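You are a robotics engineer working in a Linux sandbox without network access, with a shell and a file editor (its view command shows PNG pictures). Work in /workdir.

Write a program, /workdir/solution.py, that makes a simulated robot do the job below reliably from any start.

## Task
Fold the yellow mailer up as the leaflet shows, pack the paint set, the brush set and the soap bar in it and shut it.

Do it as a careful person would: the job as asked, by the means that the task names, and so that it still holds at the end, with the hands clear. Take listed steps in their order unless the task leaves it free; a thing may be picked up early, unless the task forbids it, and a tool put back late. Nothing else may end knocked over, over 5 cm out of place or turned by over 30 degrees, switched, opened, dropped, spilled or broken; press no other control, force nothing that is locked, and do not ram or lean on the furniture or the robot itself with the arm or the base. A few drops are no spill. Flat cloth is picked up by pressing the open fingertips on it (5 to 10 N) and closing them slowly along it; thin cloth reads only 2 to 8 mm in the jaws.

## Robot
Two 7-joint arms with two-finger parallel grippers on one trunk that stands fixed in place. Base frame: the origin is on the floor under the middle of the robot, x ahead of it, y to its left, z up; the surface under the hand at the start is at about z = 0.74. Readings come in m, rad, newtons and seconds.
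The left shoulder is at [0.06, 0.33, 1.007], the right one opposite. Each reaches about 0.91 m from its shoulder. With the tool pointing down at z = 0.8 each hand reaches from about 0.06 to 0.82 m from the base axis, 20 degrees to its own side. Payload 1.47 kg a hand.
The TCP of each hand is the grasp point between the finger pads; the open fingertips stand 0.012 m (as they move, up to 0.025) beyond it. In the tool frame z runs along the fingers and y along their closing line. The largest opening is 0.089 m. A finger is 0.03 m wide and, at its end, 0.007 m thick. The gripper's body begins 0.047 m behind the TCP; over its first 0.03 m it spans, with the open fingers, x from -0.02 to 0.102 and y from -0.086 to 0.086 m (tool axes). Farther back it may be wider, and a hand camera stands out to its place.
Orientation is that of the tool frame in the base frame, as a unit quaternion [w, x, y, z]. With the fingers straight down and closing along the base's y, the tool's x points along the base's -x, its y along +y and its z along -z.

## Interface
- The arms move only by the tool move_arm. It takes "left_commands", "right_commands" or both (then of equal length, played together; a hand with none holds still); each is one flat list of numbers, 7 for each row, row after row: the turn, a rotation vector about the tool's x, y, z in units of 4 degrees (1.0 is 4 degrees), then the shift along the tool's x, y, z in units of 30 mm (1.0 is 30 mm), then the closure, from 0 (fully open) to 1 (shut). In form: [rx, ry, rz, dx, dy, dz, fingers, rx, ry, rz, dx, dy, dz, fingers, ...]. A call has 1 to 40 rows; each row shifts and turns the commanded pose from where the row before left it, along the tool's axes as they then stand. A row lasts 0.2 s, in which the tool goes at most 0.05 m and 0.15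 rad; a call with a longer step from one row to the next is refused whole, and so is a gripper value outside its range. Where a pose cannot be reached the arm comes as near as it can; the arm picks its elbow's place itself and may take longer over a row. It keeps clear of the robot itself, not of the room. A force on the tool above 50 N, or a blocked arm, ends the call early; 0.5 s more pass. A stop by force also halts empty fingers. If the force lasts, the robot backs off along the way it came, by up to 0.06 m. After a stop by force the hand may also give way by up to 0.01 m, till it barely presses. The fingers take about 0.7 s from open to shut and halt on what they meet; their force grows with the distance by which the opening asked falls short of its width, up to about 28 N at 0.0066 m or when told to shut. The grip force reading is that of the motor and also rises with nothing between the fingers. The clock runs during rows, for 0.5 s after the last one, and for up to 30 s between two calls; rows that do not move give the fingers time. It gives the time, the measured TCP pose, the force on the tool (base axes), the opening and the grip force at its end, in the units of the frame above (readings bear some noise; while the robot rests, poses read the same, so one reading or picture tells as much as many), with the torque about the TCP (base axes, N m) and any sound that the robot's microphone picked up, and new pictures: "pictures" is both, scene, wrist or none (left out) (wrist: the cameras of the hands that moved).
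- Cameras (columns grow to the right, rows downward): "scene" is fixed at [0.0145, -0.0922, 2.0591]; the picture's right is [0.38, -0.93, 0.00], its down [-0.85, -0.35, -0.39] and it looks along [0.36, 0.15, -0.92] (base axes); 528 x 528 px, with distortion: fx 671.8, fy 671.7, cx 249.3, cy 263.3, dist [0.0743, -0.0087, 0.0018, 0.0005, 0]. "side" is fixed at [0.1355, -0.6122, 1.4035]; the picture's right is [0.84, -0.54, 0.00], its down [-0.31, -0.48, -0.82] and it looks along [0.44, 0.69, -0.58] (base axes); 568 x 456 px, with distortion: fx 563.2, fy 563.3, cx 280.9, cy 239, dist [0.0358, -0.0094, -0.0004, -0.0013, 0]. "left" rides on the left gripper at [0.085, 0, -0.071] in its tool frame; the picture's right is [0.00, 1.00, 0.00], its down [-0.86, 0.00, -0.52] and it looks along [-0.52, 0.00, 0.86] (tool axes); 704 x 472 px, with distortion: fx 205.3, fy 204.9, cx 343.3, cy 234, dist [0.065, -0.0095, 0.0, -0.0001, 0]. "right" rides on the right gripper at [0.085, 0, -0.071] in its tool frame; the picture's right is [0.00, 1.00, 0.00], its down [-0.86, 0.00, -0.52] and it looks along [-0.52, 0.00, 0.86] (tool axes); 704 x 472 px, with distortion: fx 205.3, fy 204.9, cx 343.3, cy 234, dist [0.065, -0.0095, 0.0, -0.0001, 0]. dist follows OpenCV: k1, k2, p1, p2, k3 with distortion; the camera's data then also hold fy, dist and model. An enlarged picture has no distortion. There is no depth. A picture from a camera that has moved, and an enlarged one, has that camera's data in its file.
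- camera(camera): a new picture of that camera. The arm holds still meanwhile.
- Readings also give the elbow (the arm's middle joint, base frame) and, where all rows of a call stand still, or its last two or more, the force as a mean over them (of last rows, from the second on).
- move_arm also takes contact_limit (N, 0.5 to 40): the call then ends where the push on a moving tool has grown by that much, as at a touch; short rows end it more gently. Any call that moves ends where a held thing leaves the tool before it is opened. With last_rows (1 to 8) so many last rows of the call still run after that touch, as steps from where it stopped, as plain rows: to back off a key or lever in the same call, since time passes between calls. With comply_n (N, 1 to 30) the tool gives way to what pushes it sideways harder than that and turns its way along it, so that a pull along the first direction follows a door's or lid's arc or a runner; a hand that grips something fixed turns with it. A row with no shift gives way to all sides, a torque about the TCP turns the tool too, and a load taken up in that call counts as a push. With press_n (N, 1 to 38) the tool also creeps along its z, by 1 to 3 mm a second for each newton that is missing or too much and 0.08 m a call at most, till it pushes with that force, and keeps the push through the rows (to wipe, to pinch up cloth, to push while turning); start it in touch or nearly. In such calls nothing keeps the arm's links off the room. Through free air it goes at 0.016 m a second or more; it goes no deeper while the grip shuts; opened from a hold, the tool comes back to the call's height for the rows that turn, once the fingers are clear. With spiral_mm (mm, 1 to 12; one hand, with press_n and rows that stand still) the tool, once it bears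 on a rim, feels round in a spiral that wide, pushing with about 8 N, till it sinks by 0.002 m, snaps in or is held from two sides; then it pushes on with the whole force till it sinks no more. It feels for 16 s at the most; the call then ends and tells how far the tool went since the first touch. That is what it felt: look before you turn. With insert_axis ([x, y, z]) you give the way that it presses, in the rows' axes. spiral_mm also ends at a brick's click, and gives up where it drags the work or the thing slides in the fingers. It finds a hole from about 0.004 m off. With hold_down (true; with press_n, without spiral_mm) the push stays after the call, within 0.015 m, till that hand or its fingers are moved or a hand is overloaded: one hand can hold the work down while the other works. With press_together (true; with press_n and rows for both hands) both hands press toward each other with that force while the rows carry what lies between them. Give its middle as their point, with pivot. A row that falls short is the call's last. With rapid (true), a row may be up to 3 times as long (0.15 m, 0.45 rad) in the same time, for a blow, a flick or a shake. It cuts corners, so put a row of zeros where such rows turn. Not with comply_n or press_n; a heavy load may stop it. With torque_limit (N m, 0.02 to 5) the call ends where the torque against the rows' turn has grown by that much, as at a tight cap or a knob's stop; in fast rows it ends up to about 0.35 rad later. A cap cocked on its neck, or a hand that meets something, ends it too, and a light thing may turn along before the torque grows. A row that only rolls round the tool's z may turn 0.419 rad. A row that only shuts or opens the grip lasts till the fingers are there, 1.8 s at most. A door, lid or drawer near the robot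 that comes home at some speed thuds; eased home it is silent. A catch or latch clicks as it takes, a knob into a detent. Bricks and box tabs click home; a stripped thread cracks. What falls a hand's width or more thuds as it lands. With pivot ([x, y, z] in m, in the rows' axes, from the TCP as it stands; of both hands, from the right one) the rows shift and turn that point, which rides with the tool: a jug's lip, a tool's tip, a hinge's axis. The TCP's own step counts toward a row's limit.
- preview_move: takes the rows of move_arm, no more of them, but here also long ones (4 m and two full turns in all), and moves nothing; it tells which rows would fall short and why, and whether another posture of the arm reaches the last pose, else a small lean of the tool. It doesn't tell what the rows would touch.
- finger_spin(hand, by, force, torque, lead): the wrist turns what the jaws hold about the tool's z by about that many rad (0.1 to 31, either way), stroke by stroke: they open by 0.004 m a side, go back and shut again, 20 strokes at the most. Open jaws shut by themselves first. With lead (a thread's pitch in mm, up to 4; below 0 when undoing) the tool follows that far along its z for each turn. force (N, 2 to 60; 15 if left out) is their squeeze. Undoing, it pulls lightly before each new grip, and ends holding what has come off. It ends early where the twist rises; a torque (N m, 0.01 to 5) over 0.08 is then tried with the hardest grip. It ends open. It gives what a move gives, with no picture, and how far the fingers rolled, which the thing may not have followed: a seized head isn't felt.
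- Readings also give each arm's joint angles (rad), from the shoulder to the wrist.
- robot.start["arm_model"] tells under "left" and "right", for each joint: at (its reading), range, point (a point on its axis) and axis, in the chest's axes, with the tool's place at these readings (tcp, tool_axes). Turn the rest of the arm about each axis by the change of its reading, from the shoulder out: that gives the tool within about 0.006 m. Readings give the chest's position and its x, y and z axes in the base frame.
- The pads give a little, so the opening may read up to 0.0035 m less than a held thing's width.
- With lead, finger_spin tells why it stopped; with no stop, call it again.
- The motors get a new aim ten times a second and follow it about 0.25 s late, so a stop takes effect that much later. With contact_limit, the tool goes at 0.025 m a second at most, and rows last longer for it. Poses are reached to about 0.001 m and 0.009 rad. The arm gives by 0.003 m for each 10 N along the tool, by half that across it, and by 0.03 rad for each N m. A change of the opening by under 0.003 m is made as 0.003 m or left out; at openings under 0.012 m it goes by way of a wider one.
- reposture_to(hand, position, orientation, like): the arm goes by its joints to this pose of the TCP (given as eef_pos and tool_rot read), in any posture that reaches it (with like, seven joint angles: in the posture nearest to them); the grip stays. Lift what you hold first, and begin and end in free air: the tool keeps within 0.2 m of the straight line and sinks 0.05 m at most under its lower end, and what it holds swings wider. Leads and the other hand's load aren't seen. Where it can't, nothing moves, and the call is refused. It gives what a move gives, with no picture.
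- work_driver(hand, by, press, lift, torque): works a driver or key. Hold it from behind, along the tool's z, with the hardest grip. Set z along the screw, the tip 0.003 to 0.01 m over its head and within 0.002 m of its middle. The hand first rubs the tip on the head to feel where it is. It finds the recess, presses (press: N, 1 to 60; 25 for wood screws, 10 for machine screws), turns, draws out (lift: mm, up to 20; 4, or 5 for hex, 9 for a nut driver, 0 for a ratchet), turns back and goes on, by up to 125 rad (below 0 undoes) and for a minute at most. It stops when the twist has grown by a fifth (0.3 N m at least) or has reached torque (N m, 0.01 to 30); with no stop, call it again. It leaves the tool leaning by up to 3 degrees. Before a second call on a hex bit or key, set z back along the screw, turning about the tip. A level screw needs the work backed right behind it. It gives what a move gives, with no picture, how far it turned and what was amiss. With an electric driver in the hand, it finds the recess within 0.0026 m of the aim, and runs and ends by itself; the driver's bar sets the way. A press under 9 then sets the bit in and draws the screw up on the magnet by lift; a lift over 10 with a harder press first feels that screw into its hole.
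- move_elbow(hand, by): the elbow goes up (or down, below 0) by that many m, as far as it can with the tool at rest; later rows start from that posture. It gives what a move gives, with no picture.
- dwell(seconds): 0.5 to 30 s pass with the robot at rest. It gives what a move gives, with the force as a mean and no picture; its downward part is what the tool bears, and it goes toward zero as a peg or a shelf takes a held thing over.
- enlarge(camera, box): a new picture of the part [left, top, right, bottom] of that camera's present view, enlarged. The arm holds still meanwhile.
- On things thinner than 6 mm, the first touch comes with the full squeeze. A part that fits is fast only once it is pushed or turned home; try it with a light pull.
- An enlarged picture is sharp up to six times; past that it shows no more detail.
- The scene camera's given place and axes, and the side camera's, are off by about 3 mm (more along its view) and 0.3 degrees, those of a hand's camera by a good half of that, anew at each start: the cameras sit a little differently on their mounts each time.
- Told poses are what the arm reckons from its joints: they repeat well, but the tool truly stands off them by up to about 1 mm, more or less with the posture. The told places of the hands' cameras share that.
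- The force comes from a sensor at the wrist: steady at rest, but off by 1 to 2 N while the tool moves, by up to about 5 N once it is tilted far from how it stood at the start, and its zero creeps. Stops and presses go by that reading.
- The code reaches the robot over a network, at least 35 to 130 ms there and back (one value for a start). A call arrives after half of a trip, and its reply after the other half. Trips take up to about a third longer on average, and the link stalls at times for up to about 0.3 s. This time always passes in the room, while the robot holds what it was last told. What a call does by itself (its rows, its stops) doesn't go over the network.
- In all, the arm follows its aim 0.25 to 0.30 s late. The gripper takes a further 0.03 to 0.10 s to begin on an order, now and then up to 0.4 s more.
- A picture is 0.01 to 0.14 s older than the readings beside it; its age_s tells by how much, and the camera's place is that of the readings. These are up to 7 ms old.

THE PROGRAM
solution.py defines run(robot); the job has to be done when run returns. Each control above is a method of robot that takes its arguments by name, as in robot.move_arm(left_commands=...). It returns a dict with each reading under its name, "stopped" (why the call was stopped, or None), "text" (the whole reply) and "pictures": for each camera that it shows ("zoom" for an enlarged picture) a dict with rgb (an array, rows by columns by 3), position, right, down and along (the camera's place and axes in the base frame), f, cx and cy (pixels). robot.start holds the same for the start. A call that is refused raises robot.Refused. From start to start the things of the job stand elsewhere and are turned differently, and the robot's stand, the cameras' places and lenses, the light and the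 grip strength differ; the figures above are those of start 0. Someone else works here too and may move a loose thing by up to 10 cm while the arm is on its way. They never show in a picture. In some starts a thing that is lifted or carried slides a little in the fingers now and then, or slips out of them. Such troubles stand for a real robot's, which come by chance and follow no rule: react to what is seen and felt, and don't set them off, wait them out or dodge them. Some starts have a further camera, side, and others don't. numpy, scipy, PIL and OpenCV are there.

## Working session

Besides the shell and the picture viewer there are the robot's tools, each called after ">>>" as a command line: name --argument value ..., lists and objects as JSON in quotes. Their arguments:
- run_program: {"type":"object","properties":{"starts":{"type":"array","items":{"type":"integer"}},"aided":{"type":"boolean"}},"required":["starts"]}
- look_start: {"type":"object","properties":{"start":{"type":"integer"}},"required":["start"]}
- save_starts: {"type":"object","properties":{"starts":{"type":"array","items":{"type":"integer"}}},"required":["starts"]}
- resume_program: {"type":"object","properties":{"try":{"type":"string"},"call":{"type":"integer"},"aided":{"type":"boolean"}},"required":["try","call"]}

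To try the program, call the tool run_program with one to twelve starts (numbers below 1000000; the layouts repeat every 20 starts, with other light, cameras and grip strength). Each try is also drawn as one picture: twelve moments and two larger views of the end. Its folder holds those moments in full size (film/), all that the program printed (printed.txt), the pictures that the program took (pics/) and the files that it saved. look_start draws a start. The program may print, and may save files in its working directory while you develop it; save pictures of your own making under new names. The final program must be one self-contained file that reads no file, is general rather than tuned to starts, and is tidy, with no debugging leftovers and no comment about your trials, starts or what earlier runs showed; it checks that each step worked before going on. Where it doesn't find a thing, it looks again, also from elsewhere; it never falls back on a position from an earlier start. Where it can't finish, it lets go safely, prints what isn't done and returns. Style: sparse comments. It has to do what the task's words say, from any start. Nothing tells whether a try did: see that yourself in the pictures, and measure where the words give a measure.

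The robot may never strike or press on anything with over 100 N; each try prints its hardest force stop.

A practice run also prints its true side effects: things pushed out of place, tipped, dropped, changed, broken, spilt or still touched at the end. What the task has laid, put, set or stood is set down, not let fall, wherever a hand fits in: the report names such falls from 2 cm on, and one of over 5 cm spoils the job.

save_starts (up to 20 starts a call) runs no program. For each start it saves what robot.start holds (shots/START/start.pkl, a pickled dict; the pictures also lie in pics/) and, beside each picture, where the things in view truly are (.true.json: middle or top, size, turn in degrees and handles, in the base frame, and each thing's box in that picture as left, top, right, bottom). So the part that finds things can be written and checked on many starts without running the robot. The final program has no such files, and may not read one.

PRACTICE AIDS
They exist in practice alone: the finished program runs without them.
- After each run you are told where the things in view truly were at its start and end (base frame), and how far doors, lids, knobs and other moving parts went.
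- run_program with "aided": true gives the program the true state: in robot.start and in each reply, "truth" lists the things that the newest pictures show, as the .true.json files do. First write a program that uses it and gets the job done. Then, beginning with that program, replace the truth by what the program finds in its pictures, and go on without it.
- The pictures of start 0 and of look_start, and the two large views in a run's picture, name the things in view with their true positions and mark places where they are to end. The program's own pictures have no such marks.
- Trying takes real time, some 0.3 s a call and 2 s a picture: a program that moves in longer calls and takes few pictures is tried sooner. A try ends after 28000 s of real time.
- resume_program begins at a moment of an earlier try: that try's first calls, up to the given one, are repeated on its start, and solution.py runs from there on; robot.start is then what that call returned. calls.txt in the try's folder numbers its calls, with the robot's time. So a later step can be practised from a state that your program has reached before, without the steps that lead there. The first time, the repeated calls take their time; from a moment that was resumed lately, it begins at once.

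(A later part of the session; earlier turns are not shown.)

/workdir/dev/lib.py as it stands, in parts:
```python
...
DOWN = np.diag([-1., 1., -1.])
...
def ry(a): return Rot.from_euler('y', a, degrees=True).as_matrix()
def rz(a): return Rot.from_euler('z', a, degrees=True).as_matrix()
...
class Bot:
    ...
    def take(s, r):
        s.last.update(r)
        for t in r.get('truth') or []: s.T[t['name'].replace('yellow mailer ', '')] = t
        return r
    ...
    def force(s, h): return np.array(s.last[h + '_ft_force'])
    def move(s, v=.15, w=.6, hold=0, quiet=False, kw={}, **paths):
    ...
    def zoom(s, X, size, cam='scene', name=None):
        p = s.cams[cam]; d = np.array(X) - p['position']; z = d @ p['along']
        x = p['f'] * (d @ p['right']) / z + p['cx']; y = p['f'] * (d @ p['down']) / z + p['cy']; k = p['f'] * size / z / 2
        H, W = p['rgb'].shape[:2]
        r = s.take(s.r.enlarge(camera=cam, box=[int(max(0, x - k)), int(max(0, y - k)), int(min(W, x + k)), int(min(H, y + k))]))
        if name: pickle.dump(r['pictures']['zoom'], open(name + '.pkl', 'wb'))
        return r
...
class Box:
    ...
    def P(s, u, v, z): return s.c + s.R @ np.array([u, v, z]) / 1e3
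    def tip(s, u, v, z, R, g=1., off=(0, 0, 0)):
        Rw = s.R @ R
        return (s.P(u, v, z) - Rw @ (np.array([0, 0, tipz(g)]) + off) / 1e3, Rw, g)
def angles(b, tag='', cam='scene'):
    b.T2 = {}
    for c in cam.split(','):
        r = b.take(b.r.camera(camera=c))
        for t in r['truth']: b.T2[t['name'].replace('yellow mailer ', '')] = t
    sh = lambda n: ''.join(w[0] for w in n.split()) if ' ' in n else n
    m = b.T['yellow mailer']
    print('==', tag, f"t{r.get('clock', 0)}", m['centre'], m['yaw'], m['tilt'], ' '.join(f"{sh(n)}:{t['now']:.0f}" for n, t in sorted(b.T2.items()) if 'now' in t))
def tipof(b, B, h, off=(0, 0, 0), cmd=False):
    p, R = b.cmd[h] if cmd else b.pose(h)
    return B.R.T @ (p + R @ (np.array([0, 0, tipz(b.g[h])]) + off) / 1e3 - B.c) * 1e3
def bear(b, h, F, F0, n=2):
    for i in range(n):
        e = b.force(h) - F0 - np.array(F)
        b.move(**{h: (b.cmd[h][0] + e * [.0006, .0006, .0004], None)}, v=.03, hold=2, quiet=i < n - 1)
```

```bash
cd /workdir; cat runs/010_start2/calls.txt | cut -c1-150 | head -14; dev/mk <<'E'
def run(robot):
    b=Bot(robot); b.cams=robot.start['pictures']; B=Box(b); print(B.a)
    RL=ry(25)@rz(180)@DOWN
    RR=rz(-90)@DOWN; G=.4; o=(0,-88.7*(1-G)/2,0)
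    b.move(left=[B.tip(60,200,200,rz(90)@DOWN,0),B.tip(60,100,150,RL,0)],quiet=1,w=.7)
    ol=(15,0,0)
    R1=ry(-8)@RR
    b.move(left=B.tip(25,0,60,RL,0,ol), right=B.tip(-130,-30,60,R1,G,o),quiet=1)
    b.move(left=B.tip(25,0,12,RL,0,ol), right=B.tip(-130,-30,8,R1,G,o),hold=3,quiet=1)
    F0=b.force('left')
    b.move(left=B.tip(25,0,0,RL,0,ol),right=B.tip(-128,-30,0,R1,G,o),v=.02,quiet=1)
    bear(b,'left',[0,0,12],F0,1);bear(b,'left',[2,0,25],F0,2)
    def rep(tag):
        r=b.last; print(tag,'t',r.get('clock'),'R',tipof(b,B,'right',o).round(1),'cmd',tipof(b,B,'right',o,True).round(1),b.force('right'),r['right_finger_gap'],'L',tipof(b,B,'left',ol).round(1),b.force('left'))
    for u in (-124,-123,-122,-121,-120,-119):
        b.move(right=B.tip(u,-30,0,R1,G,o),v=.02,quiet=1); rep(u)
    for i in range(2):
        b.take(b.r.dwell(seconds=2)); rep('dwell')
    angles(b)
    ax=R1.T@np.array([1,0,0])
    for F in (3,6):
        r=b.move(right=(None,None),hold=10,kw=dict(press_n=F,insert_axis=ax.tolist(),hold_down=True),quiet=1); rep(F); print(r['text'][:400] if F==3 else '')
    angles(b)
E
```

```text
1 5.8 s move_arm
2 8.9 s move_arm
3 10.5 s move_arm
4 11.7 s move_arm
5 12.9 s move_arm
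6 14.3 s move_arm
7 15.5 s move_arm
8 17.0 s move_arm
9 18.0 s move_arm
10 19.6 s move_arm
11 19.7 s camera
12 21.2 s move_arm
13 21.3 s camera
14 22.9 s move_arm
```

>>> run_program --starts '[2]' --aided true

```text
start 2: the program ran to its end; ended at 31 s after 19 calls; force stops 0; side effects: kit box is still touched; kit box front is still touched; picture: runs/011_start2/film.png
truly, at the start (base frame, m): yellow mailer middle [0.526, 0.121, 0.741], turned -83.0 degrees; paint set middle [0.699, 0.333, 0.749], turned 50.0 degrees; yellow mailer inside top [0.53, 0.122, 0.743], turned -83.0 degrees; brush set middle [0.651, -0.304, 0.748], turned 147.0 degrees; soap bar middle [0.726, 0.465, 0.749], turned -40.0 degrees; yellow mailer left inner wall middle [0.504, 0.314, 0.741], turned to 0.0 degrees (shut 90.0, open 0.0); yellow mailer left wall top middle [0.508, 0.28, 0.741], turned to 0.0 degrees (shut 90.0, open 0.0); yellow mailer left outer wall middle [0.512, 0.245, 0.741], turned to 0.0 degrees (shut 90.0, open 0.0); yellow mailer left back ear middle [0.604, 0.248, 0.741], turned to 0.0 degrees (shut 90.0, open 0.0); yellow mailer left front ear middle [0.422, 0.227, 0.741], turned to -0.0 degrees (shut 90.0, open 0.0); yellow mailer right front ear middle [0.448, -0.006, 0.741], turned to -0.0 degrees (shut 90.0, open 0.0); yellow mailer front wall middle [0.434, 0.111, 0.741], turned to 0.0 degrees (shut 90.0, open 0.0); yellow mailer right outer wall middle [0.54, -0.003, 0.741], turned to 0.0 degrees (shut 90.0, open 0.0); yellow mailer right wall top middle [0.544, -0.038, 0.741], turned to 0.0 degrees (shut 90.0, open 0.0); yellow mailer left lid wing middle [0.698, 0.247, 0.741], turned to 0.0 degrees (shut 90.0, open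 0.0); yellow mailer right inner wall middle [0.548, -0.072, 0.741], turned to 0.0 degrees (shut 90.0, open 0.0)
truly, at the end (base frame, m): yellow mailer middle [0.526, 0.121, 0.741], turned -83.0 degrees; paint set middle [0.699, 0.333, 0.749], turned 50.0 degrees; yellow mailer inside top [0.53, 0.122, 0.743], turned -83.0 degrees; brush set middle [0.651, -0.304, 0.748], turned 147.0 degrees; soap bar middle [0.726, 0.465, 0.749], turned -40.0 degrees; yellow mailer front wall middle [0.434, 0.111, 0.741], turned to -0.0 degrees (shut 90.0, open 0.0); yellow mailer back wall middle [0.619, 0.132, 0.741], turned to 0.0 degrees (shut 90.0, open 0.0); yellow mailer right front ear middle [0.449, -0.006, 0.742], turned to 0.0 degrees (shut 90.0, open 0.0); yellow mailer left outer wall middle [0.512, 0.245, 0.741], turned to 0.0 degrees (shut 90.0, open 0.0); yellow mailer right outer wall middle [0.541, -0.003, 0.741], turned to 0.0 degrees (shut 90.0, open 0.0); yellow mailer left back ear middle [0.604, 0.248, 0.742], turned to 0.0 degrees (shut 90.0, open 0.0); yellow mailer right back ear middle [0.631, 0.015, 0.742], turned to 0.0 degrees (shut 90.0, open 0.0); yellow mailer left front ear middle [0.422, 0.227, 0.741], turned to 0.0 degrees (shut 90.0, open 0.0); yellow mailer left wall top middle [0.508, 0.28, 0.742], turned to -0.0 degrees (shut 90.0, open 0.0); yellow mailer right wall top middle [0.545, -0.038, 0.742], turned to -0.0 degrees (shut 90.0, open 0.0); yellow mailer lid middle [0.71, 0.142, 0.741], turned to -0.0 degrees (shut 90.0, open 0.0)
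truly, parts that move: yellow mailer left inner wall turns from 90 (shut) to 0 (open) degrees: 0 at the start, 0 to 0 on the way, 0 at the end; yellow mailer left wall top turns from 90 (shut) to 0 (open) degrees: 0 at the start, 0 to 0 on the way, -0 at the end; yellow mailer left outer wall turns from 90 (shut) to 0 (open) degrees: 0 at the start, 0 to 0 on the way, 0 at the end; yellow mailer left back ear turns from 90 (shut) to 0 (open) degrees: 0 at the start, 0 to 0 on the way, 0 at the end; yellow mailer left front ear turns from 90 (shut) to 0 (open) degrees: -0 at the start, -0 to -0 on the way, 0 at the end; yellow mailer right front ear turns from 90 (shut) to 0 (open) degrees: -0 at the start, -0 to -0 on the way, 0 at the end; yellow mailer front wall turns from 90 (shut) to 0 (open) degrees: 0 at the start, 0 to 0 on the way, -0 at the end; yellow mailer right outer wall turns from 90 (shut) to 0 (open) degrees: 0 at the start, 0 to 0 on the way, 0 at the end
6.5030559448817025
  t12.8 left p[0.5429 0.123  0.7602] err[ 1.7677 -0.8285  5.3387] ea0.4 F[0.3 0.1 9. ] gap0.0893 
  t15.3 left p[0.5425 0.1232 0.7597] err[ 5.8077 -3.0285 13.1987] ea1.1 F[ 1.5  0.7 22.6] gap0.0893 
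-124 t 16.1 R [-124.2  -29.8   -0. ] cmd [-124.  -30.    0.] [0.1 0.  0.1] 0.0531 L [25.5  0.3  2.6] [ 1.5  0.8 22.5]
-123 t 16.9 R [-123.8  -29.8    0.4] cmd [-123.  -30.    0.] [-0.8  0.2  0.1] 0.0531 L [25.5  0.3  2.6] [ 1.6  0.8 22.8]
-122 t 17.7 R [-123.5  -29.8    0.5] cmd [-122.  -30.    0.] [-2.1 -1.4  0.3] 0.0536 L [25.5  0.3  2.6] [ 1.4  1.  22.6]
-121 t 18.5 R [-123.2  -29.8    0.5] cmd [-121.  -30.    0.] [-3.5 -1.6  0.8] 0.0536 L [25.5  0.3  2.6] [ 1.7  0.9 22.4]
-120 t 19.2 R [-123.1  -29.9    0.5] cmd [-120.  -30.    0.] [-5.  -2.   1.4] 0.0539 L [25.5  0.3  2.6] [ 1.6  0.8 22.4]
-119 t 20.0 R [-122.6  -29.9    0.3] cmd [-119.  -30.    0.] [-6.7 -2.2  2.1] 0.0545 L [25.5  0.3  2.6] [ 1.9  0.9 22.5]
dwell t 22.6 R [-122.6  -29.9    0.3] cmd [-119.  -30.    0.] [-6.6 -2.3  2. ] 0.0545 L [25.5  0.4  2.6] [ 1.9  0.8 22.4]
dwell t 25.1 R [-122.6  -29.9    0.3] cmd [-119.  -30.    0.] [-6.5 -2.2  2. ] 0.0545 L [25.5  0.4  2.6] [ 1.8  0.7 22.4]
==  t0 [0.526, 0.121, 0.741] -83.0 0 bw:0 fw:-0 lbe:0 lfe:0 low:0 lwt:-0 lid:-0 rbe:0 rfe:0 row:0 rwt:-0
3 t 28.0 R [-123.2  -29.8    0.3] cmd [-123.2  -29.8    0.3] [-2.5  0.  -0.1] 0.0536 L [25.5  0.4  2.6] [ 1.5  0.8 22.5]
clock: 28.0
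left_eef_pos: [0.5425, 0.1233, 0.7597]
left_tool_rot: [0.013, 0.977, 0.055, -0.206]
left_ft_force: [1.5, 0.8, 22.5]
left_mean force: [1.63, 0.9, 22.54]
left_torque: [0.19, -0.14, 0.01]
left_finger_gap: 0.0893
left_grip_force: 0.2
left_joint angles: [2.772, -1.061, -2.157, 1.531, -0.613, 1.349, 0.838]
left_elbow: [0.327, 0.387, 1.125]
right_eef_pos: [0.4302, 0.0801, 0.7658]
right_tool_r
6 t 30.8 R [-122.9  -29.7    0.2] cmd [-122.9  -29.7    0.2] [-5.9 -2.   1.7] 0.0545 L [25.6  0.4  2.6] [ 1.8  0.9 22.5]

==  t0 [0.526, 0.121, 0.741] -83.0 0 bw:0 fw:-0 lbe:0 lfe:0 low:0 lwt:-0 lid:-0 rbe:0 rfe:0 row:0 rwt:-0
```

```bash
cd /workdir
dev/mk <<'E'
def run(robot):
    b=Bot(robot); b.cams=pickle.load(open('/workdir/shots/2/start.pkl','rb'))['pictures']; B=Box(b); print(B.a)
    RR=rz(-90)@DOWN; G=.4; o=(0,-88.7*(1-G)/2,0); b.g['right']=G
    R1=ry(-8)@RR
    ax=R1.T@np.array([1,0,0])
    def rep(tag):
        r=b.last; print(tag,'t',r.get('clock'),'R',tipof(b,B,'right',o).round(1),b.force('right'),r['right_finger_gap'],'L',b.force('left'))
    for i in range(3):
        b.move(right=(b.cmd['right'][0]+[0,0,.004],None),v=.005,kw=dict(press_n=7,insert_axis=ax.tolist(),hold_down=True),quiet=1); rep(i); angles(b)
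    t=tipof(b,B,'right',o); r0=np.hypot(t[0]+61.5,t[2])-1; a0=np.degrees(np.arctan2(t[2],-61.5-t[0])); print(r0,a0)
    def edge(a,r=r0,tl=8): return B.tip(-61.5-r*np.cos(np.radians(a)),-30,r*np.sin(np.radians(a)),ry(-tl)@RR,G,o)
    last=a0
    for A in (20,30,40,50):
        b.move(right=[edge(a,r0-(a-a0)*.15,min(45,8+(a-a0)*2)) for a in np.linspace(last,A,5)[1:]],v=.03,hold=3,quiet=1); last=A; rep(A)
        angles(b,f'{A}')
    b.zoom(B.P(-80,0,0),.3,'side')
E
```

```text
(no output)
```

>>> resume_program --try "011_start2" --call 19 --aided true

```text
start 2: the program ran to its end; ended at 44 s after 15 calls; force stops 0; side effects: kit box is still touched; picture: runs/012_start2/film.png
truly, at the start (base frame, m): yellow mailer middle [0.526, 0.121, 0.741], turned -83.0 degrees; paint set middle [0.699, 0.333, 0.749], turned 50.0 degrees; yellow mailer inside top [0.53, 0.122, 0.743], turned -83.0 degrees; brush set middle [0.651, -0.304, 0.748], turned 147.0 degrees; soap bar middle [0.726, 0.465, 0.749], turned -40.0 degrees; yellow mailer left inner wall middle [0.504, 0.314, 0.741], turned to 0.0 degrees (shut 90.0, open 0.0); yellow mailer left wall top middle [0.508, 0.28, 0.741], turned to 0.0 degrees (shut 90.0, open 0.0); yellow mailer left outer wall middle [0.512, 0.245, 0.741], turned to 0.0 degrees (shut 90.0, open 0.0); yellow mailer left back ear middle [0.604, 0.248, 0.741], turned to 0.0 degrees (shut 90.0, open 0.0); yellow mailer left front ear middle [0.422, 0.227, 0.741], turned to -0.0 degrees (shut 90.0, open 0.0); yellow mailer right front ear middle [0.448, -0.006, 0.741], turned to -0.0 degrees (shut 90.0, open 0.0); yellow mailer front wall middle [0.434, 0.111, 0.741], turned to 0.0 degrees (shut 90.0, open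 0.0); yellow mailer right outer wall middle [0.54, -0.003, 0.741], turned to 0.0 degrees (shut 90.0, open 0.0); yellow mailer right wall top middle [0.544, -0.038, 0.741], turned to 0.0 degrees (shut 90.0, open 0.0); yellow mailer left lid wing middle [0.698, 0.247, 0.741], turned to 0.0 degrees (shut 90.0, open 0.0); yellow mailer right inner wall middle [0.548, -0.072, 0.741], turned to 0.0 degrees (shut 90.0, open 0.0)
truly, at the end (base frame, m): yellow mailer middle [0.528, 0.121, 0.741], turned -83.0 degrees; paint set middle [0.699, 0.333, 0.749], turned 50.0 degrees; yellow mailer inside top [0.532, 0.121, 0.743], turned -83.0 degrees; brush set middle [0.651, -0.304, 0.748], turned 147.0 degrees; soap bar middle [0.726, 0.465, 0.749], turned -40.0 degrees; yellow mailer back wall middle [0.62, 0.132, 0.742], turned to 0.0 degrees (shut 90.0, open 0.0); yellow mailer front wall middle [0.436, 0.11, 0.742], turned to 0.1 degrees (shut 90.0, open 0.0); yellow mailer right front ear middle [0.451, -0.007, 0.742], turned to 0.0 degrees (shut 90.0, open 0.0); yellow mailer left outer wall middle [0.512, 0.245, 0.742], turned to 0.0 degrees (shut 90.0, open 0.0); yellow mailer right outer wall middle [0.543, -0.003, 0.742], turned to 0.0 degrees (shut 90.0, open 0.0); yellow mailer left back ear middle [0.604, 0.249, 0.742], turned to 0.0 degrees (shut 90.0, open 0.0); yellow mailer right back ear middle [0.633, 0.016, 0.742], turned to 0.0 degrees (shut 90.0, open 0.0); yellow mailer left front ear middle [0.422, 0.226, 0.742], turned to 0.0 degrees (shut 90.0, open 0.0); yellow mailer left wall top middle [0.508, 0.28, 0.742], turned to 0.0 degrees (shut 90.0, open 0.0); yellow mailer right wall top middle [0.547, -0.038, 0.742], turned to 0.0 degrees (shut 90.0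, open 0.0); yellow mailer lid middle [0.711, 0.144, 0.742], turned to -0.0 degrees (shut 90.0, open 0.0)
truly, parts that move: yellow mailer left inner wall turns from 90 (shut) to 0 (open) degrees: 0 at the start, 0 to 0 on the way, 0 at the end; yellow mailer left wall top turns from 90 (shut) to 0 (open) degrees: 0 at the start, 0 to 0 on the way, 0 at the end; yellow mailer left outer wall turns from 90 (shut) to 0 (open) degrees: 0 at the start, 0 to 0 on the way, 0 at the end; yellow mailer left back ear turns from 90 (shut) to 0 (open) degrees: 0 at the start, 0 to 0 on the way, 0 at the end; yellow mailer left front ear turns from 90 (shut) to 0 (open) degrees: -0 at the start, -0 to -0 on the way, 0 at the end; yellow mailer right front ear turns from 90 (shut) to 0 (open) degrees: -0 at the start, -0 to -0 on the way, 0 at the end; yellow mailer front wall turns from 90 (shut) to 0 (open) degrees: 0 at the start, 0 to 9.2 on the way, 0.1 at the end; yellow mailer right outer wall turns from 90 (shut) to 0 (open) degrees: 0 at the start, 0 to 0 on the way, 0 at the end
7.0
0 t 32.2 R [-123.   -28.6    2.9] [-6.3 -1.1 -1.2] 0.0545 L [ 1.8  0.8 22.3]
==  t0 [0.526, 0.121, 0.741] -83.0 0 bw:0 fw:2 lbe:0 lfe:0 low:0 lwt:-0 lid:-0 rbe:0 rfe:0 row:0 rwt:-0
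1 t 33.7 R [-122.9  -28.7    6.2] [-6.3 -0.8 -1.5] 0.0545 L [ 1.8  0.9 22.4]
==  t0 [0.526, 0.121, 0.741] -83.0 0 bw:0 fw:6 lbe:0 lfe:0 low:0 lwt:-0 lid:-0 rbe:0 rfe:0 row:0 rwt:-0
2 t 35.1 R [-122.1  -29.    10.3] [-6.  -0.5 -1.8] 0.0539 L [ 1.6  1.  22.5]
==  t0 [0.526, 0.121, 0.741] -83.0 0 bw:0 fw:9 lbe:0 lfe:0 low:0 lwt:-0 lid:-0 rbe:0 rfe:0 row:0 rwt:-0
60.46094576092447 9.609019790014088
20 t 37.1 R [-112.1  -30.    22.7] [ 0.9  0.5 -0.4] 0.0531 L [ 2.7  0.8 21.8]
== 20 t0 [0.528, 0.121, 0.741] -83.0 0 bw:0 fw:0 lbe:0 lfe:0 low:0 lwt:0 lid:-0 rbe:0 rfe:0 row:0 rwt:0
30 t 39.2 R [-107.   -29.8   31.1] [ 1.3  0.5 -0.9] 0.0531 L [ 2.6  0.9 21.9]
== 30 t0 [0.528, 0.121, 0.741] -83.0 0 bw:0 fw:0 lbe:0 lfe:0 low:0 lwt:0 lid:-0 rbe:0 rfe:0 row:0 rwt:0
40 t 41.3 R [-100.4  -30.    38.1] [ 1.3  0.5 -0.8] 0.0531 L [ 2.5  1.1 22. ]
== 40 t0 [0.528, 0.121, 0.741] -83.0 0 bw:0 fw:0 lbe:0 lfe:0 low:0 lwt:0 lid:-0 rbe:0 rfe:0 row:0 rwt:0
50 t 43.4 R [-91.9 -30.1  44.4] [ 1.1  0.3 -0.6] 0.0531 L [ 2.5  1.  22. ]
== 50 t0 [0.528, 0.121, 0.741] -83.0 0 bw:0 fw:0 lbe:0 lfe:0 low:0 lwt:0 lid:-0 rbe:0 rfe:0 row:0 rwt:0
```

```bash
cd /workdir; dev/mk <<'E'
def run(robot):
    b=Bot(robot); b.cams=pickle.load(open('/workdir/shots/2/start.pkl','rb'))['pictures']; B=Box(b); print(B.a)
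    RR=rz(-90)@DOWN; G=.4; o=(0,-88.7*(1-G)/2,0); b.g['right']=G
    R1=ry(-8)@RR
    ax=R1.T@np.array([1,0,0])
    def rep(tag):
        r=b.last; print(tag,'R',tipof(b,B,'right',o).round(1),b.force('right'),r['right_finger_gap'],'L',b.force('left'),end=' '); angles(b)
    for i in range(4):
        b.move(right=(b.cmd['right'][0]+[0,0,.008],None),v=.015,kw=dict(press_n=7,insert_axis=ax.tolist(),hold_down=True),quiet=1); rep(i)
    t=tipof(b,B,'right',o); r0=np.hypot(t[0]+61.5,t[2]); a0=np.degrees(np.arctan2(t[2],-61.5-t[0])); print(r0,a0)
    def edge(a,r=r0,tl=8): return B.tip(-61.5-r*np.cos(np.radians(a)),-30,r*np.sin(np.radians(a)),ry(-tl)@RR,G,o)
    last=a0
    for A in (40,50):
        b.move(right=[edge(a,r0-(a-a0)*.15,min(45,8+(a-a0)*2)) for a in np.linspace(last,A,5)[1:]],v=.03,hold=3,quiet=1); last=A; rep(A)
    b.zoom(B.P(-80,0,0),.3,'side')
E
```

```text
(no output)
```

>>> resume_program --try "011_start2" --call 19 --aided true

```text
start 2: the program ran to its end; ended at 40 s after 13 calls; force stops 0; side effects: kit box is still touched; picture: runs/013_start2/film.png
truly, at the start (base frame, m): yellow mailer middle [0.526, 0.121, 0.741], turned -83.0 degrees; paint set middle [0.699, 0.333, 0.749], turned 50.0 degrees; yellow mailer inside top [0.53, 0.122, 0.743], turned -83.0 degrees; brush set middle [0.651, -0.304, 0.748], turned 147.0 degrees; soap bar middle [0.726, 0.465, 0.749], turned -40.0 degrees; yellow mailer left inner wall middle [0.504, 0.314, 0.741], turned to 0.0 degrees (shut 90.0, open 0.0); yellow mailer left wall top middle [0.508, 0.28, 0.741], turned to 0.0 degrees (shut 90.0, open 0.0); yellow mailer left outer wall middle [0.512, 0.245, 0.741], turned to 0.0 degrees (shut 90.0, open 0.0); yellow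 mailer left back ear middle [0.604, 0.248, 0.741], turned to 0.0 degrees (shut 90.0, open 0.0); yellow mailer left front ear middle [0.422, 0.227, 0.741], turned to -0.0 degrees (shut 90.0, open 0.0); yellow mailer right front ear middle [0.448, -0.006, 0.741], turned to -0.0 degrees (shut 90.0, open 0.0); yellow mailer front wall middle [0.434, 0.111, 0.741], turned to 0.0 degrees (shut 90.0, open 0.0); yellow mailer right outer wall middle [0.54, -0.003, 0.741], turned to 0.0 degrees (shut 90.0, open 0.0); yellow mailer right wall top middle [0.544, -0.038, 0.741], turned to 0.0 degrees (shut 90.0, open 0.0); yellow mailer left lid wing middle [0.698, 0.247, 0.741], turned to 0.0 degrees (shut 90.0, open 0.0); yellow mailer right inner wall middle [0.548, -0.072, 0.741], turned to 0.0 degrees (shut 90.0, open 0.0)
truly, at the end (base frame, m): yellow mailer middle [0.526, 0.121, 0.741], turned -83.0 degrees; paint set middle [0.699, 0.333, 0.749], turned 50.0 degrees; yellow mailer inside top [0.53, 0.122, 0.743], turned -83.0 degrees; brush set middle [0.651, -0.304, 0.748], turned 147.0 degrees; soap bar middle [0.726, 0.465, 0.749], turned -40.0 degrees; yellow mailer front wall middle [0.434, 0.111, 0.742], turned to 0.0 degrees (shut 90.0, open 0.0); yellow mailer back wall middle [0.619, 0.132, 0.741], turned to 0.0 degrees (shut 90.0, open 0.0); yellow mailer right front ear middle [0.449, -0.006, 0.742], turned to 0.0 degrees (shut 90.0, open 0.0); yellow mailer left outer wall middle [0.512, 0.245, 0.742], turned to 0.0 degrees (shut 90.0, open 0.0); yellow mailer right outer wall middle [0.541, -0.003, 0.741], turned to 0.0 degrees (shut 90.0, open 0.0); yellow mailer left back ear middle [0.604, 0.248, 0.742], turned to 0.0 degrees (shut 90.0, open 0.0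); yellow mailer right back ear middle [0.631, 0.015, 0.742], turned to 0.0 degrees (shut 90.0, open 0.0); yellow mailer left front ear middle [0.422, 0.227, 0.742], turned to 0.0 degrees (shut 90.0, open 0.0); yellow mailer left wall top middle [0.508, 0.28, 0.742], turned to -0.0 degrees (shut 90.0, open 0.0); yellow mailer right wall top middle [0.545, -0.038, 0.742], turned to -0.0 degrees (shut 90.0, open 0.0); yellow mailer lid middle [0.71, 0.142, 0.742], turned to -0.0 degrees (shut 90.0, open 0.0)
truly, parts that move: yellow mailer left inner wall turns from 90 (shut) to 0 (open) degrees: 0 at the start, 0 to 0 on the way, 0 at the end; yellow mailer left wall top turns from 90 (shut) to 0 (open) degrees: 0 at the start, 0 to 0 on the way, -0 at the end; yellow mailer left outer wall turns from 90 (shut) to 0 (open) degrees: 0 at the start, 0 to 0 on the way, 0 at the end; yellow mailer left back ear turns from 90 (shut) to 0 (open) degrees: 0 at the start, 0 to 0 on the way, 0 at the end; yellow mailer left front ear turns from 90 (shut) to 0 (open) degrees: -0 at the start, -0 to -0 on the way, 0 at the end; yellow mailer right front ear turns from 90 (shut) to 0 (open) degrees: -0 at the start, -0 to -0 on the way, 0 at the end; yellow mailer front wall turns from 90 (shut) to 0 (open) degrees: 0 at the start, 0 to 5.4 on the way, 0 at the end; yellow mailer right outer wall turns from 90 (shut) to 0 (open) degrees: 0 at the start, 0 to 0 on the way, 0 at the end
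7.0
0 R [-122.8  -28.7    6.3] [-5.8 -0.8 -1.5] 0.0539 L [ 1.7  1.  22.5] ==  t0 [0.526, 0.121, 0.741] -83.0 0 bw:0 fw:5 lbe:0 lfe:0 low:0 lwt:-0 lid:-0 rbe:0 rfe:0 row:0 rwt:-0
1 R [-115.4  -29.4   18.6] [0.6 0.1 0.6] 0.0531 L [ 1.5  1.1 22.6] ==  t0 [0.526, 0.121, 0.741] -83.0 0 bw:0 fw:0 lbe:0 lfe:0 low:0 lwt:-0 lid:-0 rbe:0 rfe:0 row:0 rwt:-0
2 R [-107.5  -28.4   24.3] [ 0.2 -0.1 -0.1] 0.0531 L [ 1.7  1.  22.6] ==  t0 [0.526, 0.121, 0.741] -83.0 0 bw:0 fw:0 lbe:0 lfe:0 low:0 lwt:-0 lid:-0 rbe:0 rfe:0 row:0 rwt:-0
3 R [-96.7 -28.9  31.8] [ 0.1  0.4 -0.5] 0.0531 L [ 1.4  1.1 22.8] ==  t0 [0.526, 0.121, 0.741] -83.0 0 bw:0 fw:0 lbe:0 lfe:0 low:0 lwt:-0 lid:-0 rbe:0 rfe:0 row:0 rwt:-0
47.444637419755885 42.06777390721829
40 R [-96.2 -29.9  31.4] [ 0.2 -0.3 -0.1] 0.0531 L [ 1.6  1.  22.7] ==  t0 [0.526, 0.121, 0.741] -83.0 0 bw:0 fw:0 lbe:0 lfe:0 low:0 lwt:-0 lid:-0 rbe:0 rfe:0 row:0 rwt:-0
50 R [-89.8 -29.8  35.6] [0.8 0.4 0.1] 0.0531 L [ 1.7  0.9 22.7] ==  t0 [0.526, 0.121, 0.741] -83.0 0 bw:0 fw:0 lbe:0 lfe:0 low:0 lwt:-0 lid:-0 rbe:0 rfe:0 row:0 rwt:-0
```

```bash
cd /workdir
dev/mk <<'E'
def run(robot):
    b=Bot(robot); b.cams=pickle.load(open('/workdir/shots/2/start.pkl','rb'))['pictures']; B=Box(b); print(B.a)
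    RR=rz(-90)@DOWN; b.g['right']=.4; o=(0,0,0)
    def rep(tag):
        r=b.last; print(tag,'R',tipof(b,B,'right',o).round(1),(b.force('right')).round(1),end=' '); angles(b)
    def edge(a,r=55):
        tl=np.interp(a,[0,40,90,150],[60,60,35,15])
        return B.tip(-61.5-r*np.cos(np.radians(a))-6*np.sin(np.radians(a)),-30,1.3+r*np.sin(np.radians(a))-6*np.cos(np.radians(a)),ry(-tl)@RR,1)
    b.move(right=B.tip(-150,-30,20,RR,.4,(0,-26,0)),quiet=1)
    b.move(right=[B.tip(-150,-30,20,ry(-60)@RR,1),B.tip(-150,-30,-14,ry(-60)@RR,1),edge(-5)],quiet=1); rep('under')
    last=-5
    for A,back in ((15,0),(30,0),(45,5),(60,15),(90,30),(120,45),(140,55)):
        b.move(right=[edge(a) for a in range(last,A+1,5)],v=.05,hold=2,quiet=1); rep(A)
        last=back
        b.move(right=[edge(a) for a in range(A,last-1,-5)],v=.07,hold=2,quiet=1); rep(f'back {last}')
    b.r.dwell(seconds=20);angles(b,'rel')
    b.zoom(B.P(-80,0,0),.3,'side')
E
```

```text
(no output)
```

>>> resume_program --try "011_start2" --call 19 --aided true

```text
start 2: the program ran to its end; ended at 104 s after 34 calls; force stops 0; side effects: kit box is still touched; picture: runs/014_start2/film.png
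truly, at the start (base frame, m): yellow mailer middle [0.526, 0.121, 0.741], turned -83.0 degrees; paint set middle [0.699, 0.333, 0.749], turned 50.0 degrees; yellow mailer inside top [0.53, 0.122, 0.743], turned -83.0 degrees; brush set middle [0.651, -0.304, 0.748], turned 147.0 degrees; soap bar middle [0.726, 0.465, 0.749], turned -40.0 degrees; yellow mailer left inner wall middle [0.504, 0.314, 0.741], turned to 0.0 degrees (shut 90.0, open 0.0); yellow mailer left wall top middle [0.508, 0.28, 0.741], turned to 0.0 degrees (shut 90.0, open 0.0); yellow mailer left outer wall middle [0.512, 0.245, 0.741], turned to 0.0 degrees (shut 90.0, open 0.0); yellow mailer left back ear middle [0.604, 0.248, 0.741], turned to 0.0 degrees (shut 90.0, open 0.0); yellow mailer left front ear middle [0.422, 0.227, 0.741], turned to -0.0 degrees (shut 90.0, open 0.0); yellow mailer right front ear middle [0.448, -0.006, 0.741], turned to -0.0 degrees (shut 90.0, open 0.0); yellow mailer front wall middle [0.434, 0.111, 0.741], turned to 0.0 degrees (shut 90.0, open 0.0); yellow mailer right outer wall middle [0.54, -0.003, 0.741], turned to 0.0 degrees (shut 90.0, open 0.0); yellow mailer right wall top middle [0.544, -0.038, 0.741], turned to 0.0 degrees (shut 90.0, open 0.0); yellow mailer left lid wing middle [0.698, 0.247, 0.741], turned to 0.0 degrees (shut 90.0, open 0.0); yellow mailer right inner wall middle [0.548, -0.072, 0.741], turned to 0.0 degrees (shut 90.0, open 0.0)
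truly, at the end (base frame, m): yellow mailer middle [0.529, 0.122, 0.741], turned -83.0 degrees; paint set middle [0.699, 0.333, 0.749], turned 50.0 degrees; yellow mailer inside top [0.533, 0.122, 0.743], turned -83.0 degrees; brush set middle [0.651, -0.304, 0.748], turned 147.0 degrees; soap bar middle [0.726, 0.465, 0.749], turned -40.0 degrees; yellow mailer front wall middle [0.458, 0.113, 0.771], turned to 71.4 degrees (shut 90.0, open 0.0); yellow mailer back wall middle [0.621, 0.133, 0.741], turned to 0.0 degrees (shut 90.0, open 0.0); yellow mailer right front ear middle [0.471, -0.003, 0.77], turned to -1.2 degrees (shut 90.0, open 0.0); yellow mailer left outer wall middle [0.514, 0.246, 0.742], turned to 0.0 degrees (shut 90.0, open 0.0); yellow mailer right outer wall middle [0.543, -0.002, 0.741], turned to 0.0 degrees (shut 90.0, open 0.0); yellow mailer left back ear middle [0.606, 0.249, 0.742], turned to 0.0 degrees (shut 90.0, open 0.0); yellow mailer right back ear middle [0.634, 0.016, 0.742], turned to 0.0 degrees (shut 90.0, open 0.0); yellow mailer left front ear middle [0.444, 0.23, 0.77], turned to -1.2 degrees (shut 90.0, open 0.0); yellow mailer left wall top middle [0.51, 0.281, 0.742], turned to -0.0 degrees (shut 90.0, open 0.0); yellow mailer right wall top middle [0.548, -0.037, 0.742], turned to 0.0 degrees (shut 90.0, open 0.0); yellow mailer lid middle [0.712, 0.144, 0.741], turned to -0.0 degrees (shut 90.0, open 0.0)
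truly, parts that move: yellow mailer left inner wall turns from 90 (shut) to 0 (open) degrees: 0 at the start, 0 to 0 on the way, 0 at the end; yellow mailer left wall top turns from 90 (shut) to 0 (open) degrees: 0 at the start, 0 to 0 on the way, -0 at the end; yellow mailer left outer wall turns from 90 (shut) to 0 (open) degrees: 0 at the start, 0 to 0 on the way, 0 at the end; yellow mailer left back ear turns from 90 (shut) to 0 (open) degrees: 0 at the start, 0 to 0 on the way, 0 at the end; yellow mailer left front ear turns from 90 (shut) to 0 (open) degrees: -0 at the start, -2.6 to -0 on the way, -1.2 at the end; yellow mailer right front ear turns from 90 (shut) to 0 (open) degrees: -0 at the start, -2.6 to 0.2 on the way, -1.2 at the end; yellow mailer front wall turns from 90 (shut) to 0 (open) degrees: 0 at the start, 0 to 135.9 on the way, 71.4 at the end; yellow mailer right outer wall turns from 90 (shut) to 0 (open) degrees: 0 at the start, 0 to 0 on the way, 0 at the end
7.0
under R [-121.7  -28.9  -11.1] [-11.9  -4.    2.5] ==  t0 [0.528, 0.122, 0.741] -83.0 0 bw:0 fw:-0 lbe:0 lfe:0 low:0 lwt:0 lid:-0 rbe:0 rfe:0 row:0 rwt:0
15 R [-117.7  -28.6    7.1] [-5.2 -1.3 -3.1] ==  t0 [0.529, 0.122, 0.741] -83.0 0 bw:0 fw:14 lbe:0 lfe:0 low:0 lwt:0 lid:-0 rbe:0 rfe:0 row:0 rwt:0
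back 0 R [-119.4  -28.7   -7.1] [-7.4 -2.2 -0.7] ==  t0 [0.529, 0.122, 0.741] -83.0 0 bw:0 fw:2 lbe:0 lfe:0 low:0 lwt:0 lid:-0 rbe:0 rfe:0 row:0 rwt:0
30 R [-112.1  -28.6   21.6] [-2.8  0.4 -3. ] ==  t0 [0.529, 0.122, 0.741] -83.0 0 bw:0 fw:29 lbe:0 lfe:0 low:0 lwt:0 lid:-0 rbe:0 rfe:0 row:0 rwt:0
back 0 R [-119.6  -28.6   -6.1] [-8.1 -3.2  1.9] ==  t0 [0.529, 0.122, 0.741] -83.0 0 bw:0 fw:3 lbe:0 lfe:0 low:0 lwt:0 lid:-0 rbe:0 rfe:0 row:0 rwt:0
45 R [-102.7  -28.8   34.7] [-0.9  1.1 -4.3] ==  t0 [0.529, 0.122, 0.742] -83.0 0 bw:0 fw:44 lbe:0 lfe:0 low:0 lwt:0 lid:-0 rbe:0 rfe:0 row:0 rwt:0
back 5 R [-119.   -29.8    0. ] [-8.1 -3.6  2.4] ==  t0 [0.529, 0.122, 0.741] -83.0 0 bw:0 fw:9 lbe:0 lfe:0 low:0 lwt:0 lid:-0 rbe:0 rfe:0 row:0 rwt:0
60 R [-91.7 -30.6  45.1] [-0.6 -1.1 -3.2] ==  t0 [0.529, 0.122, 0.741] -83.0 0 bw:0 fw:60 lbe:0 lfe:0 low:0 lwt:0 lid:-0 rbe:0 rfe:0 row:0 rwt:0
back 15 R [-116.   -29.8    9.9] [-4.5 -2.3  2.8] ==  t0 [0.529, 0.122, 0.741] -83.0 0 bw:0 fw:18 lbe:0 lfe:0 low:0 lwt:0 lid:-0 rbe:0 rfe:0 row:0 rwt:0
90 R [-64.9 -30.6  56.4] [-2.  -0.7 -1.7] ==  t0 [0.529, 0.122, 0.741] -83.0 0 bw:0 fw:89 lbe:0 lfe:0 low:0 lwt:0 lid:-0 rbe:0 rfe:0 row:0 rwt:0
back 30 R [-108.3  -30.4   23.2] [ 2.1  0.2 -0.7] ==  t0 [0.529, 0.122, 0.741] -83.0 0 bw:0 fw:45 lbe:0 lfe:0 low:0 lwt:0 lid:-0 rbe:0 rfe:0 row:0 rwt:0
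120 R [-36.6 -29.5  53.6] [-1.9 -0.4 -0.7] ==  t0 [0.529, 0.122, 0.741] -83.0 0 bw:0 fw:117 lbe:0 lfe:0 low:0 lwt:0 lid:-0 rbe:0 rfe:0 row:0 rwt:0
back 45 R [-100.8  -29.8   35. ] [ 1.9  0.7 -0.8] ==  t0 [0.529, 0.122, 0.741] -83.0 0 bw:0 fw:60 lbe:0 lfe:0 low:0 lwt:0 lid:-0 rbe:0 rfe:0 row:0 rwt:0
140 R [-20.3 -29.8  42.7] [-3.2 -0.7  2.1] ==  t0 [0.529, 0.122, 0.741] -83.0 0 bw:0 fw:136 lbe:0 lfe:-3 low:0 lwt:-0 lid:-0 rbe:0 rfe:-3 row:0 rwt:0
back 55 R [-94.  -29.9  42.2] [ 1.4  0.5 -0.9] ==  t0 [0.529, 0.122, 0.741] -83.0 0 bw:0 fw:71 lbe:0 lfe:-1 low:0 lwt:-0 lid:-0 rbe:0 rfe:-1 row:0 rwt:0
== rel t0 [0.529, 0.122, 0.741] -83.0 0 bw:0 fw:71 lbe:0 lfe:-1 low:0 lwt:-0 lid:-0 rbe:0 rfe:-1 row:0 rwt:0
```

```bash
cd /workdir
tail -3 runs/014_start2/calls.txt; dev/mk <<'E'
def run(robot):
    b=Bot(robot); b.cams=pickle.load(open('/workdir/shots/2/start.pkl','rb'))['pictures']; B=Box(b); print(B.a)
    RR=rz(-90)@DOWN; o=(0,0,0)
    RL=ry(25)@rz(180)@DOWN; ol=(15,0,0)
    def rep(tag):
        r=b.last; print(tag,'R',tipof(b,B,'right',o).round(1),(b.force('right')).round(1),end=' '); angles(b)
    b.move(left=(b.cmd['left'][0]+[0,0,.025],None),quiet=1,v=.03)
    b.move(left=B.tip(85,40,12,RL,0,ol),hold=3,quiet=1); F0=b.force('left')
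    b.move(left=B.tip(85,40,0,RL,0,ol),v=.02,quiet=1)
    bear(b,'left',[0,0,12],F0,1);bear(b,'left',[2,0,20],F0,1)
    def edge(a,r=52):
        tl=np.interp(a,[0,40,90,150],[60,60,35,15]); k=np.interp(a,[120,170],[6,2])
        return B.tip(-61.5-r*np.cos(np.radians(a))-k*np.sin(np.radians(a)),-30,1.3+r*np.sin(np.radians(a))-k*np.cos(np.radians(a)),ry(-tl)@RR,1)
    last=55
    for A,T in ((150,0),(150,20),(150,0),(165,0),(178,0),(178,20)):
        b.move(right=[edge(a) for a in [*range(last,A,8),A]],v=.06,hold=2,quiet=1)
        if T: b.take(b.r.dwell(seconds=T))
        rep((A,T))
        b.move(right=[edge(a) for a in [*range(A,last,-8),last]],v=.1,hold=2,quiet=1); rep(f'back {last}')
    b.r.dwell(seconds=30);angles(b,'rel')
    b.move(right=[B.tip(-100,-30,90,RR),B.tip(-30,-30,90,RR),B.tip(-30,-30,52,RR)],quiet=1)
    for u in (-70,-85,-100):
        b.move(right=B.tip(u,-30,52+(u+70)*.5,RR),v=.05,quiet=1,hold=2); rep(u)
        b.move(right=B.tip(-35,-30,52,RR),v=.1,quiet=1,hold=2); rep('rel')
E
```

```text
51 103.8 s dwell
52 103.8 s camera
53 103.9 s enlarge
```

>>> resume_program --try "014_start2" --call 52 --aided true

```text
start 2: the program ran to its end; ended at 245 s after 46 calls; force stops 1, the hardest at 50 N; side effects: kit box back is still touched; picture: runs/015_start2/film.png
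truly, at the start (base frame, m): yellow mailer middle [0.526, 0.121, 0.741], turned -83.0 degrees; paint set middle [0.699, 0.333, 0.749], turned 50.0 degrees; yellow mailer inside top [0.53, 0.122, 0.743], turned -83.0 degrees; brush set middle [0.651, -0.304, 0.748], turned 147.0 degrees; soap bar middle [0.726, 0.465, 0.749], turned -40.0 degrees; yellow mailer left inner wall middle [0.504, 0.314, 0.741], turned to 0.0 degrees (shut 90.0, open 0.0); yellow mailer left wall top middle [0.508, 0.28, 0.741], turned to 0.0 degrees (shut 90.0, open 0.0); yellow mailer left outer wall middle [0.512, 0.245, 0.741], turned to 0.0 degrees (shut 90.0, open 0.0); yellow mailer left back ear middle [0.604, 0.248, 0.741], turned to 0.0 degrees (shut 90.0, open 0.0); yellow mailer left front ear middle [0.422, 0.227, 0.741], turned to -0.0 degrees (shut 90.0, open 0.0); yellow mailer right front ear middle [0.448, -0.006, 0.741], turned to -0.0 degrees (shut 90.0, open 0.0); yellow mailer front wall middle [0.434, 0.111, 0.741], turned to 0.0 degrees (shut 90.0, open 0.0); yellow mailer right outer wall middle [0.54, -0.003, 0.741], turned to 0.0 degrees (shut 90.0, open 0.0); yellow mailer right wall top middle [0.544, -0.038, 0.741], turned to 0.0 degrees (shut 90.0, open 0.0); yellow mailer left lid wing middle [0.698, 0.247, 0.741], turned to 0.0 degrees (shut 90.0, open 0.0); yellow mailer right inner wall middle [0.548, -0.072, 0.741], turned to 0.0 degrees (shut 90.0, open 0.0)
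truly, at the end (base frame, m): yellow mailer middle [0.538, 0.133, 0.742], turned -83.0 degrees; paint set middle [0.698, 0.334, 0.749], turned 50.0 degrees; yellow mailer inside top [0.542, 0.133, 0.743], turned -83.0 degrees; brush set middle [0.651, -0.304, 0.748], turned 147.0 degrees; soap bar middle [0.726, 0.465, 0.749], turned -40.0 degrees; yellow mailer back wall middle [0.63, 0.144, 0.741], turned to 0.1 degrees (shut 90.0, open 0.0); yellow mailer front wall middle [0.463, 0.124, 0.77], turned to 63.5 degrees (shut 90.0, open 0.0); yellow mailer left back ear middle [0.615, 0.26, 0.742], turned to 0.6 degrees (shut 90.0, open 0.0); yellow mailer right front ear middle [0.473, 0.007, 0.767], turned to -10.3 degrees (shut 90.0, open 0.0); yellow mailer left outer wall middle [0.523, 0.257, 0.742], turned to 0.5 degrees (shut 90.0, open 0.0); yellow mailer right outer wall middle [0.552, 0.009, 0.742], turned to 0.6 degrees (shut 90.0, open 0.0); yellow mailer lid middle [0.721, 0.155, 0.742], turned to 0.0 degrees (shut 90.0, open 0.0); yellow mailer left lid wing middle [0.709, 0.259, 0.742], turned to 0.1 degrees (shut 90.0, open 0.0); yellow mailer left wall top middle [0.519, 0.291, 0.742], turned to -0.0 degrees (shut 90.0, open 0.0); yellow mailer right wall top middle [0.557, -0.026, 0.742], turned to -0.0 degrees (shut 90.0, open 0.0); yellow mailer right back ear middle [0.643, 0.027, 0.742], turned to 0.8 degrees (shut 90.0, open 0.0)
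truly, parts that move: yellow mailer left inner wall turns from 90 (shut) to 0 (open) degrees: 0 at the start, 0 to 0 on the way, 0 at the end; yellow mailer left wall top turns from 90 (shut) to 0 (open) degrees: 0 at the start, 0 to 0 on the way, -0 at the end; yellow mailer left outer wall turns from 90 (shut) to 0 (open) degrees: 0 at the start, 0 to 1.1 on the way, 0.5 at the end; yellow mailer left back ear turns from 90 (shut) to 0 (open) degrees: 0 at the start, 0 to 0.6 on the way, 0.6 at the end; yellow mailer left front ear turns from 90 (shut) to 0 (open) degrees: -0 at the start, -74.8 to -0 on the way, -2.8 at the end; yellow mailer right front ear turns from 90 (shut) to 0 (open) degrees: -0 at the start, -74.8 to 0.2 on the way, -10.3 at the end; yellow mailer front wall turns from 90 (shut) to 0 (open) degrees: 0 at the start, 0 to 161.4 on the way, 63.5 at the end; yellow mailer right outer wall turns from 90 (shut) to 0 (open) degrees: 0 at the start, 0 to 1.1 on the way, 0.6 at the end
, 0) R [-20.5 -29.9  33.7] [-4.8 -2.7  7.2] ==  t0 [0.535, 0.129, 0.741] -83.0 0 bw:-0 fw:140 lbe:0 lfe:-6 llw:0 low:0 lwt:0 lid:0 rfe:-6 row:-0 rwt:0
back 55 R [-96.9 -30.5  39.9] [ 1.7  0.4 -0.6] ==  t0 [0.535, 0.129, 0.742] -83.0 0 bw:0 fw:85 lbe:0 lfe:-1 llw:0 low:0 lwt:0 lid:0 rbe:0 rfe:-1 row:0
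(165, 0) R [-12.2 -28.   29.5] [-8.  -5.1 19.5] ==  t0 [0.541, 0.131, 0.741] -83.0 0 bw:0 fw:145 lbe:0 lfe:-14 llw:0 low:0 lwt:0 lid:0 rfe:-14 row:0 rwt:0
back 55 R [-96.5 -30.3  40.1] [ 1.7  0.8 -0.7] ==  t0 [0.541, 0.131, 0.742] -83.0 0 bw:0 fw:85 lbe:0 lfe:-5 llw:0 low:0 lwt:0 lid:0 rbe:0 rfe:-5 row:0
(178, 0) R [ -8.7 -27.6  24.9] [-11.1  -9.   29.7] ==  t0 [0.546, 0.134, 0.741] -83.0 0 bw:0 fw:148 lbe:1 lfe:-23 llw:0 low:1 lwt:-0 lid:0 rfe:-23 row:0 rwt:-0
back 55 R [-96.9 -30.1  39.9] [ 1.6  0.3 -0.3] ==  t0 [0.546, 0.134, 0.742] -83.0 0 bw:0 fw:87 lbe:1 lfe:-10 llw:0 low:1 lwt:-0 lid:0 rbe:1 rfe:-10 row:0
(178, 20) R [ -8.  -30.   14.7] [-4.  -3.7 14.9] ==  t0 [0.546, 0.134, 0.741] -83.0 0 bw:-0 fw:161 lbe:1 lfe:-75 llw:0 low:1 lwt:-0 lid:0 rfe:-75 row:0 rwt:-0
back 55 R [-96.3 -30.3  39.8] [ 1.1  0.5 -0.2] ==  t0 [0.546, 0.134, 0.742] -83.0 0 bw:0 fw:97 lbe:1 lfe:-43 llw:0 low:1 lwt:-0 lid:0 rbe:1 rfe:-43 row:0
== rel t0 [0.545, 0.134, 0.742] -83.0 0 bw:0 fw:97 lbe:1 lfe:-43 llw:0 low:1 lwt:-0 lid:-0 rbe:1 rfe:-43 row:0
-70 R [-62.1 -29.7  62.5] [ 6.7  0.3 12.9] ==  t0 [0.544, 0.133, 0.747] -83.0 5 bw:5 fw:59 lbe:1 lfe:-42 llw:0 low:1 lwt:-0 lid:0 rbe:1 rfe:-42 row:1
  t236.9 right p[0.4889 0.0871 0.8203] err[-9.017  -0.8582  4.0249] ea0.5 F[ 0.  -0.5  1.4] gap0.0 stopped in row 3 (right hand): the force on the tool passed its limit at 50 N (the readings are from after the stop); the commanded pose is now the measured one
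rel R [-44.  -29.9  56. ] [ 0.  -0.5  1.4] ==  t0 [0.544, 0.133, 0.741] -83.0 0 bw:-0 fw:82 lbe:1 llw:0 low:1 lwt:-0 lid:0 rbe:1 rfe:-34 row:1 rwt:-0
-85 R [-85.7 -29.3  44.8] [0.2 0.5 1.3] ==  t0 [0.537, 0.132, 0.742] -83.0 1 bw:0 fw:46 lbe:1 lfe:-7 llw:0 low:1 lwt:-0 lid:0 rbe:1 rfe:-7 row:1
rel R [-33.6 -28.9  56.5] [-0.5  0.1  7.3] ==  t0 [0.539, 0.133, 0.741] -83.0 0 bw:-0 fw:94 lbe:1 llw:0 low:0 lwt:-0 lid:0 rbe:1 rfe:-21 row:1 rwt:-0
-100 R [-100.9  -29.5   36.8] [0.1 0.3 0.8] ==  t0 [0.537, 0.133, 0.741] -83.0 0 bw:-0 fw:33 lbe:1 lfe:-3 llw:0 low:0 lwt:-0 lid:0 rbe:1 rfe:-3 row:1
rel R [-35.6 -30.3  52.2] [-0.5 -0.2  0. ] ==  t0 [0.538, 0.133, 0.742] -83.0 0 bw:0 fw:64 lbe:1 llw:0 low:0 lwt:-0 lid:0 rbe:1 rfe:-10 row:1 rwt:-0
```

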